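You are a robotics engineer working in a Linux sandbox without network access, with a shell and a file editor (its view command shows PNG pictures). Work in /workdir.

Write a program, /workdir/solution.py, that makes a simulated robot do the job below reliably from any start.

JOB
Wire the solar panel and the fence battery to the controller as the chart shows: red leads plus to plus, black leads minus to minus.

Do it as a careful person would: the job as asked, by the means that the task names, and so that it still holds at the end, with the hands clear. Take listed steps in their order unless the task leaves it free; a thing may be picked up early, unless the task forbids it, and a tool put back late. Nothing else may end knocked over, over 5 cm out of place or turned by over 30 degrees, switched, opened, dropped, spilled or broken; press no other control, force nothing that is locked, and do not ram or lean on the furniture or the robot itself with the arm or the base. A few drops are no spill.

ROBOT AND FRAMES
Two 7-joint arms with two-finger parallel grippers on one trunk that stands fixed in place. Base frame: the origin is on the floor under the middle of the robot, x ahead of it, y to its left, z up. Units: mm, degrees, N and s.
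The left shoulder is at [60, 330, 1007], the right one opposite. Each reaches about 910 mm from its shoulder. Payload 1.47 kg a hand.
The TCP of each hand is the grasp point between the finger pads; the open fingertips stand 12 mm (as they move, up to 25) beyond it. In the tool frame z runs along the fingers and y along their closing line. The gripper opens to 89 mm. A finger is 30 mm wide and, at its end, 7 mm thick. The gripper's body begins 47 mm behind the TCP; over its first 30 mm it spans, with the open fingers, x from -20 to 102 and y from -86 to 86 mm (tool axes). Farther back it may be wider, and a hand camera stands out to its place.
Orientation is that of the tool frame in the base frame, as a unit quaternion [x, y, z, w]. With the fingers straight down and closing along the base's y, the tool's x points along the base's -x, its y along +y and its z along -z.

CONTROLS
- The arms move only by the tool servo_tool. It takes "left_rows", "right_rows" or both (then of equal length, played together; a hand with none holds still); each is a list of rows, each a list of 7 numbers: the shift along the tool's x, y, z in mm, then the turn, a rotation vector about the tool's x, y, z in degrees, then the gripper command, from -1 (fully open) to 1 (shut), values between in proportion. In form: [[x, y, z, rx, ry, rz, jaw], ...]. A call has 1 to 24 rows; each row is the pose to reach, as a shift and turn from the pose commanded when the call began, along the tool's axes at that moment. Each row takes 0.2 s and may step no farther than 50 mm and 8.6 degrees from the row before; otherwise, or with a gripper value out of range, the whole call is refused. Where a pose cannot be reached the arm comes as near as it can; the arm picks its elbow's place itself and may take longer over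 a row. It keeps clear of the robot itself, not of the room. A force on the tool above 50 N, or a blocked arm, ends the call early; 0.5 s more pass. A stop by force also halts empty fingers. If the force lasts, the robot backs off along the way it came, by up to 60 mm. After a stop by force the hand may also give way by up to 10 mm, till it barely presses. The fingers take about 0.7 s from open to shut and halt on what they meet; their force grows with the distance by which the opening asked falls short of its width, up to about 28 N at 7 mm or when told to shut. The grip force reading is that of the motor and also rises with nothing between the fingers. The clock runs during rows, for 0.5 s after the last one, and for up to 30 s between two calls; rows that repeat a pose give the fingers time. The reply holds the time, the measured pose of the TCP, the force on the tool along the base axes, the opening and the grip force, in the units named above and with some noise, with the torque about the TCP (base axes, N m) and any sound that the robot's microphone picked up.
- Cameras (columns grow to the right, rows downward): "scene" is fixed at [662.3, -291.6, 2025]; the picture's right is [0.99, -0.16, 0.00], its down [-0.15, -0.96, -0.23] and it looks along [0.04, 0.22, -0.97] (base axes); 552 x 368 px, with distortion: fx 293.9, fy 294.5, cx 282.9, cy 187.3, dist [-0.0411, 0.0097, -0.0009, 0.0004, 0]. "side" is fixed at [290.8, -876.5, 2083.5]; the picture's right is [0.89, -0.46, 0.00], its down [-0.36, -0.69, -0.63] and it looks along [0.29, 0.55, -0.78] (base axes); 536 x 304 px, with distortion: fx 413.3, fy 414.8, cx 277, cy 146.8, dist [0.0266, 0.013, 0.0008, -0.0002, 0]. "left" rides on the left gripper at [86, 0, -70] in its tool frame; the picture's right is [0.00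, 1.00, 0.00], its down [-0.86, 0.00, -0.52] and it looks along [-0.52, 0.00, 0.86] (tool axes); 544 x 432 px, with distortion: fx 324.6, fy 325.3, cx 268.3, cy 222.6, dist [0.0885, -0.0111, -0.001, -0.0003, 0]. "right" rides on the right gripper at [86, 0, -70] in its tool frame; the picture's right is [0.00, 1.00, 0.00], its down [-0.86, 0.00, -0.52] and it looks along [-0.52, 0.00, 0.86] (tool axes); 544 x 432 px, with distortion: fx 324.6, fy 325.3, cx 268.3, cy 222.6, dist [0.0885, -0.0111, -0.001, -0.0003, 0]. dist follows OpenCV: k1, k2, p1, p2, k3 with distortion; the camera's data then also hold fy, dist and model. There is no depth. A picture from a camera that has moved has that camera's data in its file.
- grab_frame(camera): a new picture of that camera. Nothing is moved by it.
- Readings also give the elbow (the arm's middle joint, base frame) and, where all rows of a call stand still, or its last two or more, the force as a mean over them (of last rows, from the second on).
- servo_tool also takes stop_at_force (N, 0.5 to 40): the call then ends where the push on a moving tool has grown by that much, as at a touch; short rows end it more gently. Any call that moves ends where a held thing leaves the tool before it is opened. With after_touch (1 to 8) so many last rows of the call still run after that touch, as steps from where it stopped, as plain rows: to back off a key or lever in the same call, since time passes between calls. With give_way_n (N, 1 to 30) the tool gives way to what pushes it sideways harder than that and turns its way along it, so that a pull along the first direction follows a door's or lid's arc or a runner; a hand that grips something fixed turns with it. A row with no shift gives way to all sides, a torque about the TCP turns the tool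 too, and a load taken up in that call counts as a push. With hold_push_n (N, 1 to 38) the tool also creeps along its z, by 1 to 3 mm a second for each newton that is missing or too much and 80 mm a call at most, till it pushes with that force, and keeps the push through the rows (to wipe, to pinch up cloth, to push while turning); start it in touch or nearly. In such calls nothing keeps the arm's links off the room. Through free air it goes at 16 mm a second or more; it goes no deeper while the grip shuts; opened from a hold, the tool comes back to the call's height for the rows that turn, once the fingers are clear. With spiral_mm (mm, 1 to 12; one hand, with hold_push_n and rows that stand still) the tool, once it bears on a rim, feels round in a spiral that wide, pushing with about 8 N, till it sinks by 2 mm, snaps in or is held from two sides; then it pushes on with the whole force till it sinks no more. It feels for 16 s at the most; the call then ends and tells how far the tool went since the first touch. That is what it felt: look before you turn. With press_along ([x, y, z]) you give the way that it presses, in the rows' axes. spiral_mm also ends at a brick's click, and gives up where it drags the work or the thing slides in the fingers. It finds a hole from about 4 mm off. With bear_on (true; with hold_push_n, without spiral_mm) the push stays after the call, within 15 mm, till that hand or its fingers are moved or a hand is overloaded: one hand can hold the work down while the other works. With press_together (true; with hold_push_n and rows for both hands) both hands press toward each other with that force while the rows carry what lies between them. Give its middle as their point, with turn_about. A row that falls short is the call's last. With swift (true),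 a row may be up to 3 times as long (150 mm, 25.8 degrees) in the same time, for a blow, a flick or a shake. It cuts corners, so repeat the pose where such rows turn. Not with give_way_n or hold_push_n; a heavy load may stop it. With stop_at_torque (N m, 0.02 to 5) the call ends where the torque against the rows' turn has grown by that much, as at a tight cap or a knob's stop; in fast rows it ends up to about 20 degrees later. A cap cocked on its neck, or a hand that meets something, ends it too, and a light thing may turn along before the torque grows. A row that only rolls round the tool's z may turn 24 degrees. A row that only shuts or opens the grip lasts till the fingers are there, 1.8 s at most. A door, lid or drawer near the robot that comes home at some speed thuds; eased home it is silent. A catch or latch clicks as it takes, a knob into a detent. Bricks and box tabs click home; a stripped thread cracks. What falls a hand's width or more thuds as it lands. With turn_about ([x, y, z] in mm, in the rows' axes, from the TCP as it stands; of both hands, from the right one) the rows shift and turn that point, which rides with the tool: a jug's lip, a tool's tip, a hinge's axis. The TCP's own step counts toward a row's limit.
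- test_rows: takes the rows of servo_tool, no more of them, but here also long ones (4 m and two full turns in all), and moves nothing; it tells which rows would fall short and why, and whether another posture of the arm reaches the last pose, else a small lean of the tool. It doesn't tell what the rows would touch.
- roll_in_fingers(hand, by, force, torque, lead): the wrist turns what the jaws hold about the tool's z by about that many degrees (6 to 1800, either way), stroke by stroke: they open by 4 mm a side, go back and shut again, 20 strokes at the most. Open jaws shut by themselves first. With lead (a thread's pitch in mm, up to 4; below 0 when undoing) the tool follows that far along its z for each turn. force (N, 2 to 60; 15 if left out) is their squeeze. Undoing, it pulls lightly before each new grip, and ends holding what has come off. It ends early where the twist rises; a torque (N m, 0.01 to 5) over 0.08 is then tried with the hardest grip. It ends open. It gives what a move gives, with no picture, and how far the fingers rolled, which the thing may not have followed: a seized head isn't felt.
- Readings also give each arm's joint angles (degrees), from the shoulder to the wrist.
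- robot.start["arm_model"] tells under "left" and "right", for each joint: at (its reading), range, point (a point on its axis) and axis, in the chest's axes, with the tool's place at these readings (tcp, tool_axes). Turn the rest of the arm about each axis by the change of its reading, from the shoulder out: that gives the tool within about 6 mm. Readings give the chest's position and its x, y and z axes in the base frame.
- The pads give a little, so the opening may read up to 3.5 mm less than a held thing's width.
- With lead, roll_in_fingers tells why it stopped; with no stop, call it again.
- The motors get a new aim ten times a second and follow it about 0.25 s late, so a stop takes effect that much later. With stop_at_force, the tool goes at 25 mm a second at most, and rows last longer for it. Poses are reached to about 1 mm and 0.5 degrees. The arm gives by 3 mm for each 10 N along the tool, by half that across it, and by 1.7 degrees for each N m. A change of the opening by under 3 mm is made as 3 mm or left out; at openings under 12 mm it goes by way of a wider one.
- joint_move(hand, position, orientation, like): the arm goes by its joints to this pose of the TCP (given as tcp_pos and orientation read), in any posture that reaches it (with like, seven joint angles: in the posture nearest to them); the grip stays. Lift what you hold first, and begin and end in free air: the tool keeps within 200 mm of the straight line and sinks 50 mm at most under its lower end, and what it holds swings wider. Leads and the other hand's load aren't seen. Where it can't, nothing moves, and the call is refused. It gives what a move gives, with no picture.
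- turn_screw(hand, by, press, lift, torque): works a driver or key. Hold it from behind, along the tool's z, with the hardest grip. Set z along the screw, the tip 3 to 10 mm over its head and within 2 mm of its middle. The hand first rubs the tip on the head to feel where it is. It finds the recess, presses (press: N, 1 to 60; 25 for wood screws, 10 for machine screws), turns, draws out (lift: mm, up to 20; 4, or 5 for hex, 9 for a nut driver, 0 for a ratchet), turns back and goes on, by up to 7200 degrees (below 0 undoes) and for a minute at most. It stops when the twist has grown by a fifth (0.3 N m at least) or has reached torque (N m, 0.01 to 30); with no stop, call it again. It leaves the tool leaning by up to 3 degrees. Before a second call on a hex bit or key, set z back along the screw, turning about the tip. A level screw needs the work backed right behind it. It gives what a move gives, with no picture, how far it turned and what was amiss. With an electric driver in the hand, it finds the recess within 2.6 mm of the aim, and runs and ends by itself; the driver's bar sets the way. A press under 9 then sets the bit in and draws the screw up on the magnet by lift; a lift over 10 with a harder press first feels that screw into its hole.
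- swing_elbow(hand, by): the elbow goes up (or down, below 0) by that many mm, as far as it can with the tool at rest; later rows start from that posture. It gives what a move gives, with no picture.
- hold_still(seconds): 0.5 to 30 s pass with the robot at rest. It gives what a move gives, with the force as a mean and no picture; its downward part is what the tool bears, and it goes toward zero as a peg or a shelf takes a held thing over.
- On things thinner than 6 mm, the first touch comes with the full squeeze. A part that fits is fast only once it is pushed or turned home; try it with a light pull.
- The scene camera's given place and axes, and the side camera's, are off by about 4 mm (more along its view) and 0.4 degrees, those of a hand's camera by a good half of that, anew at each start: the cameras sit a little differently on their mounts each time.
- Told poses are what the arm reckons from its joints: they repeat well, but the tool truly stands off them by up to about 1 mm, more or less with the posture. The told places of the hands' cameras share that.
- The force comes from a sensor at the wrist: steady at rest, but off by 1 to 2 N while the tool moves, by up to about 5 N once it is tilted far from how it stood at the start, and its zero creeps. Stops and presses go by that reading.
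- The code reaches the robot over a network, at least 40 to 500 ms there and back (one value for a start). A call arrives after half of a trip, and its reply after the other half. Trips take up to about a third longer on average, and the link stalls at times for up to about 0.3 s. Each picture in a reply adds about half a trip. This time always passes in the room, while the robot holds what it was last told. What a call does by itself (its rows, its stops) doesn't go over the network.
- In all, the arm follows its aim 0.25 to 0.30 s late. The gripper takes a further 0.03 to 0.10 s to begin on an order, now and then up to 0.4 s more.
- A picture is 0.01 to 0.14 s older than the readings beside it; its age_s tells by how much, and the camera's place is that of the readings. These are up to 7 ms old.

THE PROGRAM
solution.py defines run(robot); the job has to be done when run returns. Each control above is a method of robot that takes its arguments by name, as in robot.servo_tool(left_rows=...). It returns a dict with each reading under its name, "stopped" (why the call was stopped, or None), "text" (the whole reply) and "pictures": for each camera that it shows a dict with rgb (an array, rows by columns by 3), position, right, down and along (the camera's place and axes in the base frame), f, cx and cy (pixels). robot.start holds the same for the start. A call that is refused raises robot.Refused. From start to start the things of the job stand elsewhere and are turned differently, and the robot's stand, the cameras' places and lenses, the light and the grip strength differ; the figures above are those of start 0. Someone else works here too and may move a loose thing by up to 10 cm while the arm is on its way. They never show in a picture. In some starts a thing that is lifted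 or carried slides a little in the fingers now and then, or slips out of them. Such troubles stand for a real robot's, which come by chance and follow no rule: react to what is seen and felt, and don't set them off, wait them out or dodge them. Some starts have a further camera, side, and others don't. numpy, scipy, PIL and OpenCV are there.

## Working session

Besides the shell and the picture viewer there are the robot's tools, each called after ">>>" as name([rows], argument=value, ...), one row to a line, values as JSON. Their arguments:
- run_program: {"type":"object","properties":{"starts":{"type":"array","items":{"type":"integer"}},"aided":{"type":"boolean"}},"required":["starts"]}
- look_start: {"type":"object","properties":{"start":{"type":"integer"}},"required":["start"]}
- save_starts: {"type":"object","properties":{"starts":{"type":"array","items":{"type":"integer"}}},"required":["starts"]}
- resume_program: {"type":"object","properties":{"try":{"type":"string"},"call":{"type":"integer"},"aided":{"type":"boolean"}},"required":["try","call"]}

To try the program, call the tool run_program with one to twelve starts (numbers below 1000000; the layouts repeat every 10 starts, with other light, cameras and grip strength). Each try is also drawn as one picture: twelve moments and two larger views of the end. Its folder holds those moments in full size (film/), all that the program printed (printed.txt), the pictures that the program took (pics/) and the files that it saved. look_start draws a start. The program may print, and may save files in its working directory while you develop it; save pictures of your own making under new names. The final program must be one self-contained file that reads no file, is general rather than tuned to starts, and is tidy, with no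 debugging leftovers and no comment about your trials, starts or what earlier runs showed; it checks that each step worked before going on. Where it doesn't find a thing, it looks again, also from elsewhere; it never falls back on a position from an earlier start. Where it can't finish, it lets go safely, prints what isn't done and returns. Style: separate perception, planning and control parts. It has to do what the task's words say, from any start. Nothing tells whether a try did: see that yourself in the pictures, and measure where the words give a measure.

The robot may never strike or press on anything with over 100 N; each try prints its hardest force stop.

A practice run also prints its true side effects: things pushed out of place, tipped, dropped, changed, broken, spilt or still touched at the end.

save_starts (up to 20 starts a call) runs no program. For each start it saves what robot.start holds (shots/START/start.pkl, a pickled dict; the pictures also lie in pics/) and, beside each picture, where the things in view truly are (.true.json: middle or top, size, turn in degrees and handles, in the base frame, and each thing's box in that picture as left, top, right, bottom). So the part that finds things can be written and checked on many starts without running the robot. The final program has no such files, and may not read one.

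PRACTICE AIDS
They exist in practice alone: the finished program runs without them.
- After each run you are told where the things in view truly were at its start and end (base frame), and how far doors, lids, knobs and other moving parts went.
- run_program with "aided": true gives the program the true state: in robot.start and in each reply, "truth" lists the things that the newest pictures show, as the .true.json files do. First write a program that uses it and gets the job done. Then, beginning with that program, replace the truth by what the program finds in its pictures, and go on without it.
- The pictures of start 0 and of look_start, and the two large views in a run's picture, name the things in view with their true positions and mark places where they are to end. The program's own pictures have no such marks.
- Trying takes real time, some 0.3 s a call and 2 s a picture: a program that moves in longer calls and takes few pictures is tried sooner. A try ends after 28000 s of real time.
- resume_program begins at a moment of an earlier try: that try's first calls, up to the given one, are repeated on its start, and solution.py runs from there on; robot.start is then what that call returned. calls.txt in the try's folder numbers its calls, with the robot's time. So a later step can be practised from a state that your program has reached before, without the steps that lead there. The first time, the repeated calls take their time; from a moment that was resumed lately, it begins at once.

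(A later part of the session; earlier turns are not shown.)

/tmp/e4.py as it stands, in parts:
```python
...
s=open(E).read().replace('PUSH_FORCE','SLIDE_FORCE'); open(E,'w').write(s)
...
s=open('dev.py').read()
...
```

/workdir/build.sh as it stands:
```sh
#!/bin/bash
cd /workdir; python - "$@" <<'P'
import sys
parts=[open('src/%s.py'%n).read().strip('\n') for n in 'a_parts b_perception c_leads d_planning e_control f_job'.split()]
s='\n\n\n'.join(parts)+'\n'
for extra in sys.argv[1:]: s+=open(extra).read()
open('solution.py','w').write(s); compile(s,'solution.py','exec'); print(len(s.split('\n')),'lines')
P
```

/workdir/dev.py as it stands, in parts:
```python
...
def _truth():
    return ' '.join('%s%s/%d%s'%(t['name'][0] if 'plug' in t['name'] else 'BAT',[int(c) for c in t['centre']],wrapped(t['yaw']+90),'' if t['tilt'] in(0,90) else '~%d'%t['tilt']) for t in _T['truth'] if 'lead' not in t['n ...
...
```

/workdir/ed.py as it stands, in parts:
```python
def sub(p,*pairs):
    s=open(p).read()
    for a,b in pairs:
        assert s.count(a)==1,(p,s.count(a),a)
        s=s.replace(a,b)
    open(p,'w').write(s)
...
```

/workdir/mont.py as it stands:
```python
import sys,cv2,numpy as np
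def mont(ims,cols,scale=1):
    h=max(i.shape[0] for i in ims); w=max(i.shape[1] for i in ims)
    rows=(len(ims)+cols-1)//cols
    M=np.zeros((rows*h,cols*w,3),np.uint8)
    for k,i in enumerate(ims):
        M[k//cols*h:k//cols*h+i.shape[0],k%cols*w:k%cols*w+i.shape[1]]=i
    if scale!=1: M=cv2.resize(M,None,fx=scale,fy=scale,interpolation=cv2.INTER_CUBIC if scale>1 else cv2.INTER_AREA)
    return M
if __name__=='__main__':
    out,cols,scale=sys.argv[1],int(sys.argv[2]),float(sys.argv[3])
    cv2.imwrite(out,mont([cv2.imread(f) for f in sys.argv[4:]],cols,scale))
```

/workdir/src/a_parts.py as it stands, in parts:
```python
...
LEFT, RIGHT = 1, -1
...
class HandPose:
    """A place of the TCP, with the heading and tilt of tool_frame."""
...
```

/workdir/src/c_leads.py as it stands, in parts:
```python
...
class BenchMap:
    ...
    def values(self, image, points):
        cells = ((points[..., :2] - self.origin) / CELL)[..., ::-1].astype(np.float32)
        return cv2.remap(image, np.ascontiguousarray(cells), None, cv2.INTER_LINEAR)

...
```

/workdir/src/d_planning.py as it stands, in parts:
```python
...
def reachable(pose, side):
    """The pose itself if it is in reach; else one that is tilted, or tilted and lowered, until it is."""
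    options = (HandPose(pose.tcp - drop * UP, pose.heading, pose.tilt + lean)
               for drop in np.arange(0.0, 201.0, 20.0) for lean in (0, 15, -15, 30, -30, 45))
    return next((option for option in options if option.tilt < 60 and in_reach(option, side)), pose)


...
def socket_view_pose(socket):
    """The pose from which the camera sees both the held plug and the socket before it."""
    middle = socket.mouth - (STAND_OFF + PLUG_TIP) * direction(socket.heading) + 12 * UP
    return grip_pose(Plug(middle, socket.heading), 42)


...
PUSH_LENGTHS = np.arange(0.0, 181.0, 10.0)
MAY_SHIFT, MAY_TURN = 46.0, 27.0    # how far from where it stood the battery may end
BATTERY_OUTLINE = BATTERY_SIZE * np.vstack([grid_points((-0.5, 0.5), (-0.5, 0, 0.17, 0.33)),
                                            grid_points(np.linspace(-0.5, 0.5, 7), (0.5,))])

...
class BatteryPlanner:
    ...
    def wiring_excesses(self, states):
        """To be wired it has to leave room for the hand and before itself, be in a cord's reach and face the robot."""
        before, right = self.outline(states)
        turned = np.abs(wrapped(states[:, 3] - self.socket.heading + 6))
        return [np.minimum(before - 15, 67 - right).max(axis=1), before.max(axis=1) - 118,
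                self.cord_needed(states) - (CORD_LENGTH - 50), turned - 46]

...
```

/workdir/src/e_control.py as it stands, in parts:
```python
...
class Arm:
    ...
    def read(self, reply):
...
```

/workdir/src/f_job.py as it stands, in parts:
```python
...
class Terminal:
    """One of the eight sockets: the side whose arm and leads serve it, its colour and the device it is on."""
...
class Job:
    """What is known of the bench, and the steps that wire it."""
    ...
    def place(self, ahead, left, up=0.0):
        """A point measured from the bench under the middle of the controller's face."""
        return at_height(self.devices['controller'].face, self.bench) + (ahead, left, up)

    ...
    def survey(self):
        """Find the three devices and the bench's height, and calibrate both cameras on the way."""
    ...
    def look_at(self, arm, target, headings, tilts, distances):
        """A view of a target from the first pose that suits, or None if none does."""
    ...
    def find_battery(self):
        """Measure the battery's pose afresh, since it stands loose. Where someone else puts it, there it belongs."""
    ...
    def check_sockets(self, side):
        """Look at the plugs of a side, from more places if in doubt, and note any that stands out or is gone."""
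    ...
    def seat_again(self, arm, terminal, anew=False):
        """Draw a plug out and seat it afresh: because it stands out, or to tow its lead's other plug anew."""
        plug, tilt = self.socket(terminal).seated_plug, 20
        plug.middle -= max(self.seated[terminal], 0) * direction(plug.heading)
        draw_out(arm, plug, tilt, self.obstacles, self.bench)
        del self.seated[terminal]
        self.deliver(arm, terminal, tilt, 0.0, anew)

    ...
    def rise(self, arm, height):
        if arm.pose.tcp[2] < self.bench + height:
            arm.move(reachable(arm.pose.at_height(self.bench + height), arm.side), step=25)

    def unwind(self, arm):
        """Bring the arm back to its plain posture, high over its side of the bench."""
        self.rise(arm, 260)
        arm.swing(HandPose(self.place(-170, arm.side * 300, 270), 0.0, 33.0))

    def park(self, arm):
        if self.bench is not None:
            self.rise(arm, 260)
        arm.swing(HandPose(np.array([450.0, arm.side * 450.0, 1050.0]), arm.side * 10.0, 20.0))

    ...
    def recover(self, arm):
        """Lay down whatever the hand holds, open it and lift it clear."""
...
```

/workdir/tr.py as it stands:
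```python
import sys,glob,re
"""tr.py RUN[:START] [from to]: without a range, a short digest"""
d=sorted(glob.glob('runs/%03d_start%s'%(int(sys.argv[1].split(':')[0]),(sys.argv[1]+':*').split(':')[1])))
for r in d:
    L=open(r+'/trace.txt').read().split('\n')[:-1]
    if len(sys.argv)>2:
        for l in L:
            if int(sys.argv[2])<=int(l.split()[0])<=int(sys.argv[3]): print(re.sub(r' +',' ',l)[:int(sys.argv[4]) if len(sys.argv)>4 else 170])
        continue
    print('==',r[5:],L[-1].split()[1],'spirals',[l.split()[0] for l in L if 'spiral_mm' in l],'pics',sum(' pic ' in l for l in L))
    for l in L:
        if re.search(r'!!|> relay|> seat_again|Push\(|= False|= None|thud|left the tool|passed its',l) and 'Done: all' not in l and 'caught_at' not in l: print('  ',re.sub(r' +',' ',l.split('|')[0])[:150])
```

```bash
cd /workdir && python tr.py 041:210 1 42 230 | grep -v "^ *[0-9]* [0-9]*s \. " ; python - <<'P'
import re,glob
n=0;bad={}
for f in sorted(glob.glob('runs/03[1-9]*/trace.txt')+glob.glob('runs/04*/trace.txt')):
    prev=None
    for l in open(f):
        m=re.search(r' q \[([^\]]*)\]',l)
        if m:
            q=[float(x) for x in m.group(1).split()]
            if q[5]<0 and (prev is None or prev[0][5]>=0): print(f[5:-10],'|',' '.join(prev[1].split())[:110] if prev else '','->',' '.join(l.split())[:110])
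            prev=(q,l)
P
```

```text
 4 12s pic 1 survey H([508. 201. 928.] -15 50) q [ -91 56 103 152 -118 40 80]
 6 14s pic 2 survey H([529. 20. 929.] -25 50) q [ -51 52 92 134 -116 46 86]
 8 17s pic 3 survey H([ 450. 449. 1049.] 10 20) q [-117 65 129 132 -58 82 37]
 8 17s mount_error = [[ 0.4 1.6 -1.2], .] 
 10 20s pic 4 survey H([ 498. -240. 929.] 10 50) q [-100 59 106 156 -116 42 78]
 12 22s pic 5 survey H([450. -82. 930.] -10 56) q [-54 32 109 146 -99 74 124]
 14 25s pic 6 survey H([ 450. -451. 1050.] -10 20) q [-118 64 129 132 -56 80 36]
 14 25s mount_error = [[-0.8 1.4 2.9], .] 
 14 25s find_devices = {panel:panel([703.6 245.1 774.1] 0.0), controller:controller([701.9 41.2 776.8] 0.2)} 
 14 25s find_devices = {panel:panel([699.5 243.9 779.8] 0.0), controller:controller([700.3 41.6 779.8] 0.5)} 
 14 25s find_devices = {battery:battery([ 609.2 -122.7 779.8] 22.4)} 
 17 30s pic 7 find_battery H([ 500. -167. 928.] 23 58) q [ -87 68 97 154 -134 42 80]
 17 30s tracked_battery = battery([ 609.2 -123. 779.8] 22.4) | 
 17 30s pushes_aside = [Push(270 0.00 110)] 
 20 39s pic 8 find_leads H([ 553. -349. 1016.] -0 33) q [-100 58 115 133 -74 60 46]
 22 43s pic 9 find_leads H([ 692. -350. 1016.] -0 33) q [-71 55 94 105 -76 58 41]
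 22 43s find_leads = {red:L(P([ 676.9 -360.8 748.8] 0 s1.18) P([ 675.5 -306.4 748.8] 2 s1.12) s2.05), black:L(P([ 801.1 -335.8 748.8] 18 s0.84) P([ 782.7 -285.2 748.8] 22 s0.79) s1.43)} | 
 28 64s SHORT at H([ 654. -107. 831.] 113 -5) q [-21. 71. 79. 78. -73. 86. -59.] goal [H([619. -18. 830.] 112 -6), H([623. -28. 830.] 112 -6), H([627. -37. 830.] 112 -6), H([631. -46. 830.] 112 -6), H([634. -55. 830.] 112 -6), H([
 33 70s SHORT at H([ 661. -122. 831.] 113 -6) q [-22. 70. 78. 78. -73. 86. -60.] goal [H([ 654. -107. 831.] 113 -5)] ["right joints allow a turn about the tool's z of: [240.0, -110.0]"]
 38 77s elbow by 49 left 4 q [-48 60 83 99 -51 67 -39] [ 617. -161. 903.5]
 41 83s elbow by -138 left -4 q [-81 61 101 155 46 -45 -90] [ 542.6 -269.6 928.9]
 42 83s pic 10 find_battery H([ 543. -270. 929.] 22 58) q [-81 61 101 155 46 -45 -90]
 42 83s tracked_battery = battery([ 652.6 -224.4 779.8] 23.4) | 
 42 83s pushes_aside = [] 
 42 83s > connect the controller's battery plus socket 0
031_start112 | 1259 2190s pic 207 hover H([552. -64. 890.] 136 33) q [-31 68 80 85 -34 82 -90] -> 1268 2215s pic 208 insert H([ 561. -247. 817.] 14 42) q [ -7 19 14 150 -4 -30 -5]
031_start114 | 251 522s pic 33 find_battery H([ 513. -230. 930.] 52 58) q [-98 60 86 152 -50 4 -29] -> 253 525s elbow by -133 left -8 q [-48 60 92 139 53 -56 -89] [ 563. -133.4 914.6]
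031_start122 | 139 330s pic 22 hover H([ 732. -450. 887.] 37 33) q [-66 63 71 90 -44 43 -32] -> 149 371s pic 23 insert H([ 565. -271. 814.] 21 42) q [ 1 21 -9 145 -41 -32 17]
031_start124 | 258 521s pic 34 find_battery H([ 511. -230. 928.] 53 58) q [-98 60 86 152 -51 5 -29] -> 260 524s elbow by -131 left -6 q [-42 61 91 137 53 -58 -87] [ 561.6 -110.1 913.1]
034_start112 | 268 657s pic 37 hover H([ 731. -449. 890.] 37 33) q [-67 64 72 91 -46 44 -30] -> 278 696s pic 38 insert H([ 529. -231. 816.] 3 41) q [ 3 17 20 153 31 -34 -16]
034_start114 | 407 933s pic 53 find_battery H([ 514. -236. 930.] 55 58) q [-99 62 88 152 -40 8 -40] -> 409 936s elbow by -129 left -12 q [-44 59 91 138 54 -55 -88] [ 563.4 -112.8 915.6]
035_start132 | 361 960s pic 44 hover H([ 729. -453. 887.] 38 33) q [-67 64 72 91 -45 44 -33] -> 371 998s pic 45 insert H([ 562. -270. 813.] 21 42) q [ 5 21 -12 146 -41 -33 18]
035_start134 | 57 122s elbow by 30 left 6 q [-91 60 91 118 -46 65 -57] [ 540.2 -399.4 892.6] -> 69 171s elbow by -140 left -95 q [-82 36 102 166 13 -35 -47] [ 483. -163.2 929.1]
036_start142 | 206 465s pic 31 hover H([ 730. -453. 889.] 37 33) q [-67 64 72 91 -46 44 -31] -> 216 504s pic 32 insert H([ 558. -263. 815.] 21 42) q [ 0 20 -6 147 -40 -31 16]
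036_start152 | 164 381s pic 26 hover H([ 722. -448. 888.] 42 33) q [-68 64 72 91 -42 46 -38] -> 174 420s pic 27 insert H([ 528. -233. 815.] 5 42) q [ -9 19 31 154 30 -37 -20]
037_start202 | 38 113s elbow by -26 left -1 q [-102 60 91 148 -41 23 -39] [ 505.7 -265.3 909.4] -> 40 117s elbow by -146 left -145 q [-90 6 124 167 21 -44 -13] [ 468.5 -144.9 927.3]
038_start160 | 99 166s elbow by 45 left 4 q [-46 60 84 98 -52 72 -46] [ 609.2 -160.7 905.3] -> 102 173s elbow by -121 left -28 q [ -89 56 101 151 50 -25 -100] [ 552.9 -278.8 928.9]
038_start160 | 191 362s pic 29 hover H([ 756. -355. 890.] 36 33) q [-57 63 71 90 -53 41 -16] -> 201 403s pic 30 insert H([ 602. -276. 817.] 32 42) q [ -58 42 50 122 -112 -4 56]
038_start170 | 147 252s elbow by 45 left 4 q [-50 59 86 103 -52 72 -46] [ 589.3 -169.6 904.1] -> 150 259s elbow by -111 left -23 q [ -95 57 105 153 56 -24 -107] [ 533. -289.1 928.2]
039_start172 | 178 363s elbow by 127 left 4 q [-94 61 86 118 -30 59 -74] [ 539.4 -399.8 890.9] -> 181 368s elbow by -136 left -136 q [-112 16 104 168 -24 -36 -9] [ 498.6 -278.9 927.7]
039_start172 | 279 586s pic 51 hover H([ 730. -450. 888.] 37 33) q [-67 64 72 91 -46 43 -30] -> 289 626s pic 52 insert H([ 554. -286. 814.] 22 42) q [-12 20 1 147 -43 -32 13]
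039_start182 | 129 216s elbow by 48 left 2 q [-53 59 86 105 -49 68 -46] [ 589. -177. 903.6] -> 132 222s elbow by -121 left -13 q [ -94 60 105 155 55 -29 -104] [ 527.9 -292.7 927.4]
039_start182 | 232 379s pic 54 hover H([ 729. -451. 888.] 37 33) q [-68 64 73 92 -48 43 -29] -> 242 418s pic 55 insert H([ 575. -288. 814.] 31 42) q [-36 27 21 137 -63 -24 17]
040_start190 | 689 1618s pic 101 hover H([ 766. -355. 890.] 26 33) q [-55 62 69 90 -59 38 -2] -> 699 1659s pic 102 insert H([ 526. -268. 814.] 9 42) q [ -9 16 17 157 4 -34 -7]
040_start192 | 272 569s pic 44 hover H([ 730. -450. 888.] 37 33) q [-66 62 71 91 -44 43 -31] -> 282 608s pic 45 insert H([ 521. -218. 815.] 3 42) q [ -4 19 32 153 38 -38 -22]
040_start194 | 155 281s elbow by 52 left 5 q [-53 60 86 104 -50 68 -45] [ 595.3 -179.2 902.5] -> 158 287s elbow by -129 left 5 q [ -90 64 104 155 54 -35 -104] [ 531.4 -286.9 926.8]
040_start195 | 123 213s elbow by -58 left -2 q [-102 60 92 156 -64 15 -14] [ 467.3 -215.1 910.9] -> 125 216s elbow by -148 left -144 q [-111 14 142 171 25 -37 -20] [ 450.1 -170.8 920.2]
041_start210 | 38 77s elbow by 49 left 4 q [-48 60 83 99 -51 67 -39] [ 617. -161. 903.5] -> 41 83s elbow by -138 left -4 q [-81 61 101 155 46 -45 -90] [ 542.6 -269.6 928.9]
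041_start212 | 141 348s pic 22 hover H([ 728. -451. 889.] 37 33) q [-68 63 72 92 -45 43 -30] -> 151 390s pic 23 insert H([ 560. -268. 816.] 21 42) q [ 2 20 -9 146 -41 -32 17]
```

```bash
cd /workdir && cat > t16.py <<'P'
import re,glob,sys,numpy as np
rows=[]
for r in sys.argv[1:]:
  for f in sorted(glob.glob('runs/%s_*/trace.txt'%r)):
    bat=None;first=None;ret={'plus':0,'minus':0};land=[];cur=None
    for l in open(f):
        m=re.search(r'tracked_battery = battery\(\[([^\]]*)\] (\S+)\)',l)
        if m: bat=[float(x) for x in m.group(1).split()]+[float(m.group(2))]
        if '> connect' in l:
            cur=l
            if first is None: first=bat
        if '> seat_again' in l and 'panel' not in l: ret['plus' if 'plus' in l else 'minus']+=1
        if 'find_leads =' in l and cur:
            key='red' if "battery's plus" in cur else 'black' if "controller's battery minus" in cur else None
            if key:
                m=re.search(key+r':L\(P\(\[([^\]]*)\] (\S+)',l)
                land.append(key[0]+('(%d,%d/%s)'%(*[float(x) for x in m.group(1).split()][:2],m.group(2)) if m else '?'))
            cur=None
    if first:
        x,y,_,h=first; s=np.sin(np.radians(h))
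        rows.append((round(700-min(x-50*s,x+75.5*s,x-75.5*s*(h>0))),f[5:-10],round(x),round(y),round(h),ret['plus'],ret['minus'],' '.join(land)[:150]))
for r in sorted(rows): print(*r)
P
python t16.py 036 037 038 039 040 041; cat x8.py
```

```text
-31 041_start217 731 -167 0 0 0 r(649,-202/-50) b(687,-321/-106)
-29 037_start207 730 -164 1 0 0 r(647,-199/-51) b(688,-334/-105)
-27 041_start216 728 -175 -1 0 0 r(624,-159/-55) b(663,-382/-52)
-25 041_start219 726 -162 -1 0 0 r(620,-189/-57) b(671,-371/-48)
-24 037_start206 726 -176 -1 0 0 r(627,-152/-54) b(659,-378/-48)
-24 037_start209 725 -161 -1 0 0 r(623,-188/-54) b(667,-363/-46)
8 041_start211 707 -178 -11 0 0 r(625,-158/-57) b(642,-360/-48)
12 037_start201 702 -178 -11 0 0 r(627,-145/-57) b(634,-363/-50)
56 040_start163 676 -156 -25 2 0 r(656,-32/-52) r(655,-32/-52) r(655,-32/-52) r(663,-11/-42) r(610,-207/-57) b(589,-311/-50)
66 040_start185 662 -172 -22 0 0 r(637,-43/-63) b(571,-347/-58)
73 041_start213 666 -167 -31 0 0 r(570,-96/-54) b(569,-310/-60)
74 036_start143 665 -164 -31 0 0 r(565,-96/-58) b(573,-301/-60)
75 037_start203 664 -166 -31 0 0 r(546,-94/-63) b(560,-308/-66)
76 036_start144 640 -230 12 0 0 r(544,-93/-68) b(636,-442/-33)
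76 036_start148 658 -152 -27 0 0 r(649,-45/-58) b(557,-312/-61)
76 037_start208 658 -151 -27 0 0 r(633,-49/-68) b(558,-313/-60)
77 040_start168 657 -149 -27 0 0 r(626,-57/-74) b(570,-315/-58)
77 041_start210 653 -224 23 0 0 r(554,-88/-66) b(650,-362/-76)
77 041_start218 657 -150 -27 0 0 r(643,-40/-60) b(534,-292/-66)
78 037_start204 637 -227 12 0 0 r(540,-91/-67) b(635,-447/-34)
79 036_start154 636 -224 12 0 0 r(560,-85/-104) b(632,-434/-34)
83 036_start140 640 -227 18 0 1 r(623,-54/-74) b(654,-357/-63) b(600,-415/-98)
85 041_start214 635 -208 15 0 0 r(576,-75/-98) b(622,-446/-42)
88 038_start160 652 -216 32 0 1 r(585,-99/-45) b(682,-336/-56) b(614,-421/-108)
89 037_start200 631 -215 15 0 0 r(635,-48/-66) b(635,-357/-70)
98 038_start164 634 -207 25 0 0 r(668,43/-10) b(633,-441/-36)
98 040_start194 638 -234 29 0 0 r(532,-98/-74) b(615,-469/-38)
101 036_start145 644 -142 -37 0 0 r(658,67/5) b(530,-253/-62)
103 038_start162 597 -187 0 1 0 r(671,7/-28) r(685,-6/-62) r(661,81/-4) b(559,-390/-40)
104 036_start152 602 -204 5 0 0 r(571,-76/-30) b(579,-416/-34)
105 036_start142 622 -215 21 1 0 r? r(562,-80/-38) b(614,-455/-40)
105 037_start205 645 -138 -41 0 0 r(662,61/5) b(529,-248/-64)
105 041_start212 622 -220 21 0 0 r(554,-91/-49) b(604,-464/-44)
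106 038_start165 598 -183 -3 1 0 r(661,-23/-50) r(664,75/-6) b(536,-356/-46)
106 039_start174 594 -196 0 0 0 r(662,66/5) b(569,-394/-36)
106 041_start215 645 -137 -42 0 0 r(656,69/8) b(528,-221/-64)
107 037_start202 620 -213 21 0 0 r(614,-83/-88) b(605,-459/-44)
108 038_start170 628 -227 29 0 0 r(666,56/2) b(633,-373/-78)
109 040_start192 595 -191 3 1 0 r(673,9/-28) r(674,9/-22) r(677,11/-38) r(611,91/8) b(572,-401/-37)
110 039_start182 629 -231 31 0 0 b(615,-477/-40)
111 039_start175 603 -232 11 0 0 r(642,-38/-57) b(603,-447/-34)
112 039_start172 615 -237 22 0 0 r(540,-100/-68) b(607,-480/-40)
112 039_start180 589 -196 1 0 0 r(656,73/11) b(608,-401/-44)
112 039_start184 607 -233 14 0 0 r(544,-97/-66) b(626,-437/-24)
113 040_start190 598 -234 9 21 1 r? r? r? r? r? r? r? r? r? b(584,-370/-76) b(554,-402/-93) r? r? r? r? r? r? r? r? r? r? r? r(584,-270/-75)
116 040_start195 585 -197 0 23 0 r? r? r? r? r? r? r? r? b(542,-374/-38) r? r? r? r? r? r? r(616,278/28) r? r? r? r? r? r? r? r(619,278/27) r? r(623,279/24) r(615,277/27) r? r(619,278
117 040_start1105 585 -183 -1 3 13 r? r? r(582,-273/-82) r(532,-131/-68) b? b? b? b? b? b? b? b? b? b? b? b? b? b(553,-376/-36)
133 038_start175 579 -47 9 0 0 b(587,-404/-37)


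# ---- practice prelude: slide the battery to a new pose, then do the job from there ----
_carry=Job.carry_out
def _prelude(s):
    for arm in s.arms.values(): s.park(arm)
    s.survey()
    seed=int(np.asarray(s.arms[RIGHT].robot.start['pictures']['scene']['rgb'],np.int64).sum()); rng=np.random.default_rng(seed)
    b=s.find_battery(); first=battery_state(b); leads=s.find_leads(RIGHT,['red','black'])
    pts=np.vstack([l.points for l in leads.values()]); pl=s.battery_planner
    for _ in range(4000):
        goal=np.array([rng.uniform(600,720),rng.uniform(-215,-45),first[2],rng.uniform(-38,38)]); g=battery_at(goal)
        if box_gaps(g.boxes,pl.fixed).min()<10 or corners(g.boxes)[...,0].min()<530 or np.max(pl.wiring_excesses(goal[None]))<3: continue
        if level_distance(goal,first)+2*abs(goal[3]-first[3])<60: continue
        cost=lambda st: 3*level_distance(st,goal)+5*np.abs(st[:,3]-goal[3])
        ps=pl.cheapest(first,PUSH_STANCES,cost)
        if ps and cost(ps[-1].states[-1:])[0]<50 and point_gaps(pts,np.vstack([battery_boxes(p.states) for p in ps])).min()>8: break
    print('PRELUDE goal',goal[[0,1,3]].round(),_f(ps))
    for _ in range(3):
        if not ps: break
        s.slide(ps[0]); s.unwind(s.arms[RIGHT]); b=s.find_battery(); ps=pl.cheapest(battery_state(b),PUSH_STANCES,cost) if cost(battery_state(b)[None])[0]>70 else []
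    print('PRELUDE end at call',_T['n'],_truth().split('BAT')[-1])
    s.battery_home=None; s.battery_slid=False; s.devices={}
    _carry(s)
    s.unwind(s.arms[RIGHT]); h=s.battery_home; e=battery_state(s.find_battery())
    print('BATTERY home',h[[0,1,3]].round(),'end',e[[0,1,3]].round(),'d %.0f turn %.0f'%(level_distance(h,e),e[3]-h[3]))
Job.carry_out=_prelude
```

```bash
cd /workdir && cat tpush2.py; cat ed.py; nproc
```

```text
import time,sys,os,pickle
os.environ['OMP_NUM_THREADS']='1'; os.environ['OPENBLAS_NUM_THREADS']='1'
for f in 'a_parts b_perception c_leads d_planning'.split(): exec(open('src/%s.py'%f).read())
from multiprocessing import Pool
C=Device('controller',np.array([700,40,778.]),0);P=Device('panel',np.array([700,243,778.]),0); fixed=np.vstack([C.boxes,P.boxes])
plugs=np.vstack([C.socket(c,RIGHT).seated_plug.boxes for c in ('red','black')])
rng=np.random.default_rng(1); B=[]
while len(B)<int(sys.argv[1]):
    x,y,h=rng.uniform(600,790),rng.uniform(-215,-30),rng.uniform(-38,38)
    b=battery_at(np.array([x,y,778,h]))
    if box_gaps(b.boxes,fixed).min()>8 and corners(b.boxes)[...,0].min()>528: B.append((round(x),round(y),round(h)))
f=lambda ps:[(int(p.turn),float(p.bend),int(p.length)) for p in ps]
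def noisy(p):
    r=np.random.default_rng(int(abs(p.start.sum())*100)); e=p.states[-1].copy()
    e[:3]+=level_frame(e[3]+p.turn)@(r.normal(-3,3),r.normal(-8*p.bend,2),0); e[3]+=r.normal(-0.08*p.bend*p.length,1); return e
def one(a):
    x,y,h=a; home=np.array([x,y,778.,h]); t0=time.time()
    pl=BatteryPlanner(home,C,fixed,535); W=home; ps=[]
    for _ in range(7):
        p=pl.pushes_aside(battery_at(W),0)
        if not p: break
        ps.append(p[0]); W=noisy(p[0])
    pb=BatteryPlanner(home,C,np.vstack([fixed,plugs]),535); R=W; rs=[]
    for _ in range(4):
        p=pb.pushes_back(battery_at(R))
        if not p: break
        rs.append(p[0]); R=noisy(p[0])
    return a,f(ps),W,np.ravel(pl.wiring_excesses(W[None])),f(rs),R,np.ravel(pl.resting_excesses(R[None])),time.time()-t0
if __name__=='__main__':
    with Pool(os.cpu_count()) as p: out=p.map(one,B,1)
    pickle.dump(out,open('/tmp/push.pkl','wb')); bad=0
    for a,ps,W,we,rs,R,re,t in sorted(out,key=lambda o:o[0][2]):
        if we.max()>6 or len(ps)>3 or len(rs)>2 or re[:2].max()>1.5 or re[2:].max()>4:
            bad+=1; print(a,ps,W[[0,1,3]].round(),we.round(),'|',rs,R[[0,1,3]].round(),re.round(),'%.0fs'%t)
    print(bad,'bad of',len(out),'; no push',sum(not o[1] for o in out),'; max time',max(o[-1] for o in out))
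def sub(p,*pairs):
    s=open(p).read()
    for a,b in pairs:
        assert s.count(a)==1,(p,s.count(a),a)
        s=s.replace(a,b)
    open(p,'w').write(s)
def between(p,a,b,new):
    s=open(p).read(); i=s.index(a); j=s.index(b,i+1) if b else len(s)
    open(p,'w').write(s[:i]+new+s[j:])
A,B,C,D,E,F=['src/%s.py'%n for n in 'a_parts b_perception c_leads d_planning e_control f_job'.split()]
2
```

```bash
cd /workdir && python - <<'P'
exec(open('ed.py').read())
sub(D,("before.max(axis=1) - 118,","before.max(axis=1) - MOST_FORWARD,"),
 ("MAY_SHIFT, MAY_TURN = 46.0, 27.0    # how far from where it stood the battery may end\n",
  "MAY_SHIFT, MAY_TURN = 46.0, 27.0    # how far from where it stood the battery may end\nMOST_FORWARD = 92.0                 # how far before the controller it may stand while leads are towed past it\n"))
P
cat > tpush3.py <<'P'
import sys
sys.argv=[sys.argv[0],'0']+sys.argv[1:]
exec(open('tpush2.py').read().split("if __name__")[0])
MOST_FORWARD=float(sys.argv[2])
B=[(653,-105,22),(624,-88,20),(618,-66,36),(647,-150,-26),(705,-190,-31),(699,-171,-27),
   (634,-190,0),(620,-150,0),(615,-120,5),(630,-130,-10),(640,-200,-20),(620,-190,20),(625,-160,30),(660,-200,-35),(625,-100,-10),(610,-180,-5),(645,-110,5),(640,-140,-35)]
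with Pool(2) as p: out=p.map(one,B,1)
for a,ps,W,we,rs,R,re,t in out: print(a,ps,W[[0,1,3]].round(),we.round(),'|',rs,R[[0,1,3]].round(),re.round(),'%.0fs'%t)
P
time python tpush3.py 92; echo; python tpush3.py 118
```

```text
(653, -105, 22) [(270, 0.0, 100)] [ 689. -199.   21.] [-15.  -9. -39. -19.] | [(90, 0.3, 80)] [ 648. -134.   42.] [-17.  -7. -10. -80.] 5s
(624, -88, 20) [(270, 0.15, 90), (270, -0.45, 50)] [ 685. -216.   12.] [-32. -13. -33. -28.] | [(90, 0.45, 70), (90, -0.15, 50)] [ 628. -127.   37.] [ -7. -10.  -7. -71.] 12s
(618, -66, 36) [(270, -0.15, 170)] [ 688. -218.   11.] [-36. -17. -33. -29.] | [(90, 0.3, 140)] [ 613. -103.   49.] [ -9. -14. -14. -34.] 4s
(647, -150, -26) [(180, -0.45, 60), (0, 0.0, 120), (180, 0.45, 50), (0, 0.45, 40)] [ 677. -189.  -14.] [ -2.  -3. -97. -38.] | [(90, 0.3, 20)] [ 681. -169.   -9.] [  -7.  -10.  -36. -148.] 27s
(705, -190, -31) [] [ 705. -190.  -31.] [ -17.  -16. -138.  -21.] | [] [ 705. -190.  -31.] [ -46.  -27.  -49. -178.] 0s
(699, -171, -27) [] [ 699. -171.  -27.] [  -2.  -13. -146.  -25.] | [] [ 699. -171.  -27.] [ -46.  -27.  -30. -186.] 0s
(634, -190, 0) [(0, 0.0, 30)] [ 661. -189.   -0.] [-11.  -3. -68. -40.] | [] [ 661. -189.   -0.] [ -19.  -27.  -62. -108.] 10s
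(620, -150, 0) [(270, -0.15, 50), (0, 0.3, 50)] [ 668. -200.    7.] [-19.  -1. -50. -33.] | [(90, 0.15, 50)] [ 658. -155.   14.] [  -8.  -13.  -19. -114.] 15s
(615, -120, 5) [(270, 0.0, 130), (0, 0.0, 40)] [ 663. -250.    4.] [-69.  -0.  -6. -36.] | [(90, 0.45, 70), (90, -0.3, 40)] [ 622. -151.   23.] [-14.  -9. -12. -74.] 14s
(630, -130, -10) [(270, -0.15, 50), (270, 0.15, 10), (0, 0.3, 50)] [ 661. -195.   -2.] [-15.  -1. -66. -42.] | [(90, 0.3, 40)] [ 663. -154.    9.] [  -5.   -8.  -21. -126.] 22s
(640, -200, -20) [(0, 0.45, 30), (0, 0.0, 10)] [ 672. -212.   -8.] [-29.  -5. -64. -44.] | [] [ 672. -212.   -8.] [ -12.  -15.  -80. -104.] 23s
(620, -190, 20) [(270, -0.45, 40), (0, 0.15, 40)] [ 667. -223.    6.] [-41.  -1. -29. -34.] | [(90, 0.45, 40)] [ 662. -187.   24.] [ -4. -23. -47. -74.] 17s
(625, -160, 30) [(270, -0.45, 40), (0, -0.3, 30)] [ 668. -183.    3.] [ -5.  -7. -71. -37.] | [(90, 0.45, 30)] [ 669. -156.   15.] [  -2.  -12.  -19. -118.] 15s
(660, -200, -35) [(0, 0.45, 40)] [ 696. -218.  -18.] [-29. -18. -84. -34.] | [] [ 696. -218.  -18.] [  -5.  -10.  -80. -124.] 9s
(625, -100, -10) [(270, 0.15, 100), (0, -0.15, 40), (0, 0.3, 10)] [ 662. -198.    3.] [-19.  -2. -56. -37.] | [(270, 0.3, 70), (90, 0.15, 70), (90, -0.45, 70)] [ 624. -139.    2.] [  -7.  -15.  -11. -114.] 24s
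(610, -180, -5) [(270, -0.45, 60), (0, 0.0, 10), (0, 0.45, 60), (90, 0.45, 10)] [ 665. -257.   -0.] [-79.  -7.  -7. -40.] | [(90, 0.45, 50), (90, -0.15, 40)] [ 646. -173.   16.] [ -9.  -6. -36. -89.] 34s
(645, -110, 5) [(270, 0.0, 80), (0, -0.15, 20)] [ 668. -187.    2.] [ -9.  -9. -70. -38.] | [(90, 0.45, 40)] [ 666. -151.   18.] [  -0.  -14.  -13. -116.] 14s
(640, -140, -35) [(0, 0.3, 20), (180, -0.3, 80), (0, -0.45, 30), (0, 0.0, 120), (180, 0.45, 80), (0, 0.45, 60), (0, 0.45, 10)] [ 665. -197.   -5.] [-16.  -1. -70. -45.] | [(90, -0.3, 40)] [ 670. -160.  -18.] [ -11.  -10.  -22. -164.] 41s

(653, -105, 22) [(270, 0.0, 100)] [ 689. -199.   21.] [-15. -35. -39. -19.] | [(90, 0.3, 80)] [ 648. -134.   42.] [-17.  -7. -10. -80.] 4s
(624, -88, 20) [(270, 0.0, 120)] [ 664. -198.   21.] [ -8.  -9. -31. -19.] | [(90, 0.15, 90)] [ 623. -120.   33.] [-14. -14.  -7. -72.] 5s
(618, -66, 36) [(270, -0.15, 170)] [ 688. -218.   11.] [-36. -43. -33. -29.] | [(90, 0.3, 140)] [ 613. -103.   49.] [ -9. -14. -14. -34.] 4s
(647, -150, -26) [(0, -0.3, 40)] [ 677. -169.  -36.] [   3.  -11. -153.  -16.] | [] [ 677. -169.  -36.] [ -11.  -17.  -28. -193.] 15s
(705, -190, -31) [] [ 705. -190.  -31.] [ -17.  -42. -138.  -21.] | [] [ 705. -190.  -31.] [ -46.  -27.  -49. -178.] 0s
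(699, -171, -27) [] [ 699. -171.  -27.] [  -2.  -39. -146.  -25.] | [] [ 699. -171.  -27.] [ -46.  -27.  -30. -186.] 0s
(634, -190, 0) [] [ 634. -190.    0.] [-12.  -3. -53. -40.] | [] [ 634. -190.    0.] [-46. -27. -64. -93.] 0s
(620, -150, 0) [(270, -0.3, 30), (0, 0.45, 20)] [ 635. -183.   -1.] [ -4.  -2. -61. -41.] | [] [ 635. -183.   -1.] [ -10.  -26.  -55. -101.] 17s
(615, -120, 5) [(0, 0.3, 20), (270, -0.15, 70)] [ 641. -187.   -1.] [ -8.  -9. -62. -41.] | [(90, 0.15, 40)] [ 639. -148.    3.] [  -9.  -25.  -19. -121.] 10s
(630, -130, -10) [(270, 0.15, 60), (0, 0.0, 20)] [ 640. -186.   -1.] [ -8.  -8. -60. -41.] | [(90, 0.45, 20)] [ 641. -161.    8.] [ -13.   -9.  -29. -107.] 15s
(640, -200, -20) [(0, 0.15, 20)] [ 655. -207.  -17.] [-18.  -5. -76. -35.] | [] [ 655. -207.  -17.] [ -29.  -24.  -69. -116.] 12s
(620, -190, 20) [(0, -0.45, 30)] [ 645. -181.    6.] [ -0.  -6. -58. -34.] | [] [ 645. -181.    6.] [-19. -13. -49. -98.] 7s
(625, -160, 30) [(270, -0.45, 70)] [ 645. -223.    0.] [-46. -13. -29. -40.] | [(90, 0.45, 30)] [ 647. -194.   13.] [ -5. -10. -59. -78.] 6s
(660, -200, -35) [(0, 0.45, 20)] [ 678. -211.  -26.] [-20. -18. -99. -26.] | [] [ 678. -211.  -26.] [ -25.  -18.  -71. -139.] 10s
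(625, -100, -10) [(270, 0.15, 100), (0, 0.15, 30), (0, 0.0, 10)] [ 645. -198.    9.] [-13.  -2. -39. -31.] | [(90, -0.15, 60)] [ 640. -139.    1.] [  -4.  -16.  -12. -129.] 26s
(610, -180, -5) [(0, 0.15, 30)] [ 641. -180.   -0.] [ -2.  -9. -66. -40.] | [] [ 641. -180.   -0.] [ -15.  -22.  -53. -106.] 9s
(645, -110, 5) [(270, 0.0, 80)] [ 650. -189.    6.] [ -7. -12. -54. -34.] | [(90, 0.0, 50)] [ 646. -141.    5.] [ -15.  -27.  -11. -129.] 4s
(640, -140, -35) [(0, -0.45, 20), (0, -0.3, 20), (0, 0.0, 10), (0, 0.15, 10)] [ 680. -166.  -45.] [   4.  -10. -174.   -7.] | [(180, 0.0, 10)] [ 674. -159.  -45.] [  -7.  -17.  -20. -215.] 28s
real	2m43.768s
user	3m53.070s
sys	0m48.402s
```

```bash
cd /workdir && python tr.py 040:195 140 330 200 | grep -v "^ *[0-9]* [0-9]*s \. \|elbow by\|held_plug\|find_socket\|find_hole\|push_home\|holds_ag\|plug_in" | cut -c1-230 | head -70; cat lm.py
```

```text
 140 266s SHORT at H([ 666. -362. 1006.] -23 20) q [ -11. 65. 82. 27. 96. -93. -142.] goal [H([ 542. -338. 880.] -14 20), H([ 542. -338. 1005.] -14 20), H([ 738. -377. 1007.] -29 20), H([ 738. -377. 1
 140 266s !! Setback at the controller's battery plus socket: the arm fell short of its goal
 140 266s > recover
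 140 266s release_pose = H([ 786. -437. 770.] -23 25) 
 141 269s SHORT at H([ 689. -378. 955.] -23 21) q [ -11. 71. 86. 25. 89. -88. -144.] goal [H([ 786. -437. 770.] -23 25)] ['right hand out of reach, approached as far as the arm can: row 5 (row 5: the 
 142 270s SHORT at H([ 688. -378. 959.] -23 21) q [ -12. 70. 86. 26. 89. -89. -144.] goal [H([ 689. -378. 985.] -23 21)] ['right hand out of reach, approached as far as the arm can: row 1 (row 1: the 
 142 270s release_pose = H([ 793. -423. 770.] -23 25) 
 143 272s SHORT at H([ 696. -383. 939.] -23 22) q [ -9. 72. 85. 21. 88. -86. -146.] goal [H([ 793. -423. 770.] -23 25)] ['right hand out of reach, approached as far as the arm can: row 2 (row 2: the a
 144 272s SHORT at H([ 694. -383. 946.] -23 22) q [ -15. 71. 85. 32. 90. -87. -140.] goal [H([ 696. -383. 969.] -23 22)] ['right hand out of reach, approached as far as the arm can: row 1 (row 1: the 
 144 272s release_pose = H([ 799. -368. 770.] -23 25) 
 145 274s SHORT at H([ 701. -382. 933.] -23 22) q [ -12. 73. 85. 27. 89. -85. -143.] goal [H([ 799. -368. 770.] -23 25)] ['right hand out of reach, approached as far as the arm can: row 2 (row 2: the 
 146 275s SHORT at H([ 699. -382. 940.] -23 22) q [ -11. 72. 85. 25. 89. -86. -144.] goal [H([ 701. -382. 963.] -23 22)] ['right hand out of reach, approached as far as the arm can: row 1 (row 1: the 
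 147 276s > check_sockets -1
 148 277s SHORT at H([ 698. -382. 942.] -23 22) q [ -11. 72. 85. 24. 89. -86. -144.] goal [H([ 699. -382. 1000.] -23 22)] ['right hand out of reach, approached as far as the arm can: row 1 (row 1: the
 152 288s pic 22 find_battery H([ 434. -129. 926.] -14 58) q [ -50 63 109 155 -112 104 121]
 152 288s tracked_battery = battery([ 548.4 -156.8 778.4] -13.4) | r[842, 485, 747]/27 r[867, 437, 747]/27 b[689, 451, 747]/-14 b[675, 399, 747]/-14 r[596, -319, 748]/-177~86 r[697, -383, 751]/124~68 
 152 288s pushes_aside = [Push(0 0.45 40), Push(270 -0.45 10)] 
 157 300s pic 23 find_leads H([ 555. -349. 1014.] 0 33) q [-99 60 114 133 -75 61 46]
 159 304s pic 24 find_leads H([ 695. -349. 1015.] -0 33) q [-70 56 94 104 -77 59 41]
 159 304s find_leads = {red:L(P([ 599.9 -318.7 747.4] 94 s1.13) P([ 701.5 -382.3 747.4] 42 s1.09) s1.55), black:L(P([ 756.3 -483.7 747.4] -22 s0.79) P([ 774.9 -432.7 747.4] -19 s0.76) s1.37)} | r[842,
 176 334s pic 25 find_battery H([ 469. -184. 926.] 5 58) q [ -86 66 108 163 -128 66 97]
 176 334s tracked_battery = battery([ 585.7 -172.4 778.4] 3.9) | r[842, 485, 747]/27 r[867, 437, 747]/27 b[689, 451, 747]/-14 b[675, 399, 747]/-14 r[596, -319, 748]/-177~86 r[697, -383, 751]/124~68 b[
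 176 334s pushes_aside = [Push(270 -0.15 30)] 
 180 346s pic 26 find_leads H([ 554. -349. 1014.] -0 33) q [-98 60 115 133 -76 61 47]
 182 350s pic 27 find_leads H([ 694. -349. 1015.] -0 33) q [-70 56 94 104 -77 59 41]
 182 350s find_leads = {red:L(P([ 599.9 -319.1 747.4] 94 s1.16) P([ 701.1 -382.9 747.4] 41 s1.09) s1.58), black:L(P([ 755.9 -483.3 747.4] -24 s0.78) P([ 775.3 -432.7 747.4] -22 s0.75) s1.37)} | r[842,
 188 366s SHORT at H([633. -93. 829.] 91 -5) q [-21. 70. 78. 80. -71. 86. -35.] goal [H([628. -76. 828.] 94 -6), H([631. -86. 828.] 92 -6), H([634. -96. 828.] 91 -6), H([ 636. -106. 828.] 89 -6)] ["ri
 202 384s pic 28 find_battery H([ 468. -197. 926.] -0 58) q [ -85 69 108 164 -127 74 98]
 202 384s tracked_battery = battery([ 584.7 -197.1 778.4] 0.4) | r[842, 485, 747]/27 r[867, 437, 747]/27 b[689, 451, 747]/-14 b[675, 399, 747]/-14 r[596, -319, 748]/-177~86 r[697, -383, 751]/124~68 b[
 202 384s pushes_aside = [] 
 202 384s > connect the controller's battery plus socket 1
 205 387s pic 29 find_leads H([ 553. -349. 1014.] -0 33) q [-98 61 115 133 -76 62 47]
 205 387s find_leads = {red:L(P([ 599.9 -318.7 747.4] 94 s1.11) P([ 701.1 -382.7 747.4] 42 s1.07) s1.54), black:L(P([ 775.3 -433.1 747.4] -20 s0.77) P([ 756.7 -483.3 747.4] -20 s0.73) s1.30)} | r[842,
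 205 387s caught_at = None 
 214 401s pic 30 hover H([ 624. -354. 887.] 124 33) q [ -50 69 76 69 -34 96 -108]
 214 401s plug_near = P([ 593.9 -320.3 747.4] 93 s1.26) | r[842, 485, 747]/27 r[867, 437, 747]/27 b[689, 451, 747]/-14 b[675, 399, 747]/-14 r[596, -319, 748]/-177~86 r[697, -383, 751]/124~68 b[772, -4
 214 401s > take G(H([ 595. -339. 771.] 93 30) 36) 740.4
 220 414s take = -1.2 
 221 416s carrying_poses = [H([ 595. -349. 780.] 93 30), H([ 586. -343. 1005.] 35 30), H([ 586. -204. 1005.] 35 30), H([544. 151. 833.] 15 30), H([626. 11. 813.] 0 42)] 
 224 455s > insert S([701.5 11.3 778.4] 0.0) 30 -1.2
 225 455s pic 31 insert H([625. 11. 812.] -0 42) q [ 19 36 16 104 -87 29 107]
 245 503s pic 32 find_battery H([ 468. -198. 927.] 0 58) q [ -86 66 110 164 -126 70 99]
 245 503s tracked_battery = battery([ 584.4 -197.1 778.4] 0.5) | r[842, 485, 747]/27 r[867, 437, 747]/27 b[689, 451, 747]/-14 b[675, 399, 747]/-14 r[687, 10, 778]/11 r[505, 5, 547]/-97~5 b[771, -434, 
 245 503s pushes_aside = [] 
 245 503s > connect the battery's plus socket 2
 248 507s pic 33 find_leads H([ 553. -349. 1015.] -0 33) q [-98 62 115 133 -77 62 47]
 250 510s pic 34 find_leads H([ 695. -348. 1014.] 0 33) q [-70 58 95 104 -78 60 41]
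 254 516s pic 35 find_leads H([ 525. -477. 1014.] 0 33) q [-118 61 113 134 -67 54 25]
 258 523s pic 36 find_leads H([ 784. -258. 1014.] -0 33) q [-40 56 80 80 -76 61 41]
 263 532s pic 37 find_leads H([5.340e+02 1.000e+00 1.015e+03] 0 33) q [-31 55 102 110 -86 84 85]
 263 532s find_leads = {black:L(P([ 774.3 -432.3 747.4] -18 s0.80) P([ 756.7 -483.5 747.4] -22 s0.80) s1.46)} | r[842, 485, 747]/27 r[867, 437, 747]/27 b[689, 451, 747]/-14 b[675, 399, 747]/-14 r[687,
 263 532s > seat_again the controller's battery plus socket
 269 543s carrying_poses = [H([643. 11. 801.] 0 20), H([ 586. -49. 1005.] 0 35), H([ 586. -149. 1140.] 0 35), H([ 706. -404. 1140.] 0 35), H([ 586. -204. 1005.] 35 20), H([544. 201. 833.] 15 20), H([6
 273 610s > insert S([701.5 11.3 778.4] 0.0) 20 0.0
 274 610s pic 38 insert H([625. 12. 814.] 0 42) q [ -16 59 66 105 -111 60 100]
 292 640s pic 39 find_battery H([ 468. -198. 927.] 0 58) q [ -86 66 109 164 -126 71 99]
 292 640s tracked_battery = battery([ 584.4 -197.1 778.4] 0.7) | r[842, 485, 747]/27 r[867, 437, 747]/27 b[689, 451, 747]/-14 b[675, 399, 747]/-14 r[686, 10, 778]/1 r[501, 18, 551]/-102~4 b[771, -434,
 292 640s pushes_aside = [] 
 292 640s > connect the battery's plus socket 3
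 295 643s pic 40 find_leads H([ 553. -349. 1014.] -0 33) q [-98 62 115 133 -77 62 47]
 297 646s pic 41 find_leads H([ 693. -350. 1014.] -0 33) q [-70 58 96 105 -79 61 41]
 301 652s pic 42 find_leads H([ 524. -479. 1014.] -0 33) q [-118 61 113 134 -67 54 25]
 305 659s pic 43 find_leads H([ 784. -258. 1015.] -0 33) q [-41 56 80 79 -76 61 41]
 310 668s pic 44 find_leads H([5.340e+02 1.000e+00 1.014e+03] -0 33) q [-31 55 102 110 -86 84 85]
 310 668s find_leads = {black:L(P([ 774.9 -432.5 747.4] -18 s0.85) P([ 756.5 -483.7 747.4] -20 s0.82) s1.50)} | r[842, 485, 747]/27 r[867, 437, 747]/27 b[689, 451, 747]/-14 b[675, 399, 747]/-14 r[686,
 310 668s > seat_again the controller's battery plus socket
 316 680s carrying_poses = [H([643. 12. 802.] 0 20), H([ 586. -48. 1005.] 0 35), H([ 586. -148. 1140.] 0 35), H([ 706. -404. 1140.] 0 35), H([ 586. -204. 1005.] 35 20), H([544. -39. 833.] 15 20), H([6
 319 733s > insert S([701.5 11.3 778.4] 0.0) 20 0.0
 320 733s pic 45 insert H([626. 11. 814.] 0 42) q [ -19 65 71 106 -115 65 98]
import sys,glob,pickle,cv2,numpy as np
from mont import mont
"""lm.py RUN:START pics(comma or a-b) cols scale"""
def load(spec):
    d=glob.glob('runs/%03d_start%s'%(int(spec.split(':')[0]),(spec+':*').split(':')[1]))[0]
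    return pickle.load(open(d+'/log.pkl','rb'))
if __name__=='__main__':
    L=load(sys.argv[1]); ids=[]
    for p in sys.argv[2].split(','):
        a,_,b=p.partition('-'); ids+=range(int(a),int(b or a)+1)
    ims=[]
    for i in ids:
        im=cv2.cvtColor(L[i-1]['pic']['rgb'],cv2.COLOR_RGB2BGR); cv2.putText(im,'%d %s'%(i,L[i-1]['tag']),(5,im.shape[0]-8),0,0.7,(0,255,255),2); ims.append(im)
    cv2.imwrite('view/a.png',mont(ims,int(sys.argv[3]),float(sys.argv[4])))
```

```bash
cd /workdir && cat > x9.py <<'P'


# ---- experiment: ways to tow a lead anew ----
def _exp(s):
    arm=s.arms[RIGHT]
    for a in s.arms.values(): s.rise(a,260) if s.bench else None; s.park(a)
    s.survey(); s.find_battery()
    T=Terminal(RIGHT,'red','controller'); s.seated[T]=0.0
    global carrying_poses
    V={
     'hang700':[(640,0,200,0,35),(700,-20,400,0,35),(700,-20,370,0,35),(680,30,280,0,35),(640,120,150,10,30),(630,130,95,10,30)],
     'lane600':[(586,-49,265,0,35),(586,-149,400,0,35),(706,-404,400,0,35),(586,-204,265,35,20),(600,150,95,15,20)],
     'high':[(586,-49,265,0,35),(586,-149,400,0,35),(706,-404,400,0,35),(586,-204,265,35,20),(585,-20,265,35,30),(640,150,200,20,30),(640,150,95,15,20)],
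     'hang60':[(640,0,200,0,35),(650,0,400,50,35),(650,0,370,50,35),(650,60,280,50,35),(640,150,150,30,30),(630,150,95,15,30)],
     'hang700b':[(640,0,200,0,35),(700,-20,400,0,35),(700,-20,370,0,35),(680,30,280,0,35),(640,120,150,10,30),(630,130,95,10,30)],
    }
    for name,pts in V.items():
        carrying_poses=lambda start,socket,*a: [start,*[reachable(HandPose(np.array([x,y,s.bench+z]),h,t),RIGHT) for x,y,z,h,t in pts],socket_view_pose(socket)]
        try:
            s.unwind(arm); s.seat_again(arm,T,anew=True); s.unwind(arm)
            s.look_at(arm,s.place(-120,-60),(0,),(33,42),(380,320))
            print(name,[x for x in _truth().split(' ') and _truth().replace(', ',',').split(' ') if x[0]=='r' and int(x.split(',')[1])<300])
        except Setback as e:
            print(name,'setback',e); s.recover(arm); s.check_sockets(RIGHT)
            if T not in s.seated: break
Job.carry_out=_exp
P
./build.sh dev.py x9.py
```

```text
1894 lines
```

>>> resume_program(try="runs/040_start195", call=263, aided=true)

```text
start 195: the program ran to its end; ended at 1040 s after 178 calls; force stops 0; side effects: none; picture: runs/042_start195/film.png
truly, at the start (base frame, mm): red lead middle [758.0, 412.0, 743.0]; red plug middle [842.0, 485.0, 747.0], turned -63.0 degrees; red plug middle [867.0, 437.0, 747.0], turned -63.0 degrees; black lead middle [578.0, 452.0, 743.0]; black plug middle [689.0, 451.0, 747.0], turned -104.0 degrees; black plug middle [675.0, 399.0, 747.0], turned -104.0 degrees; red lead middle [559.0, -270.0, 743.0]; red plug middle [669.0, -285.0, 747.0], turned -111.0 degrees; red plug middle [649.0, -335.0, 747.0], turned -111.0 degrees; black lead middle [662.0, -422.0, 743.0]; black plug middle [772.0, -434.0, 747.0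], turned -110.0 degrees; black plug middle [753.0, -485.0, 747.0], turned -110.0 degrees; fence battery middle [647.0, -150.0, 793.0], turned -116.0 degrees
truly, at the end (base frame, mm): red lead middle [758.0, 412.0, 743.0]; red plug middle [842.0, 485.0, 747.0], turned -63.0 degrees; red plug middle [867.0, 437.0, 747.0], turned -63.0 degrees; black lead middle [578.0, 452.0, 743.0]; black plug middle [689.0, 451.0, 747.0], turned -104.0 degrees; black plug middle [675.0, 399.0, 747.0], turned -104.0 degrees; red lead middle [611.0, 62.0, 750.0]; red plug middle [686.0, 11.0, 778.0], turned 90.0 degrees; red plug middle [601.0, -23.0, 747.0], turned -157.0 degrees; black lead middle [661.0, -423.0, 743.0]; black plug middle [772.0, -434.0, 747.0], turned -108.0 degrees; black plug middle [753.0, -485.0, 747.0], turned -110.0 degrees; fence battery middle [629.0, -197.0, 793.0], turned -90.0 degrees
hang700 ['r[687,11,778]/-180', 'r[584,-45,747]/-88']
lane600 ['r[687,10,778]/-28', 'r[516,71,545]/-87~7']
high ['r[687,11,778]/167', 'r[516,71,545]/-87~7']
hang60 ['r[687,10,778]/170', 'r[596,-52,747]/-90']
hang700b ['r[686,11,778]/-180', 'r[601,-23,747]/-67']
Not done: no plug is seated in the battery's plus socket, the battery's minus socket, the controller's battery minus socket, the controller's panel minus socket, the panel's minus socket, the controller's panel plus socket, the panel's plus socket.
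TRUTH r[842, 485, 747]/27 r[867, 437, 747]/27 b[689, 451, 747]/-14 b[675, 399, 747]/-14 r[686, 11, 778]/-180 r[601, -23, 747]/-67 b[772, -434, 747]/-18 b[753, -485, 747]/-20 BAT[629, -197, 793]/0
time 1039.6 calls 178
```

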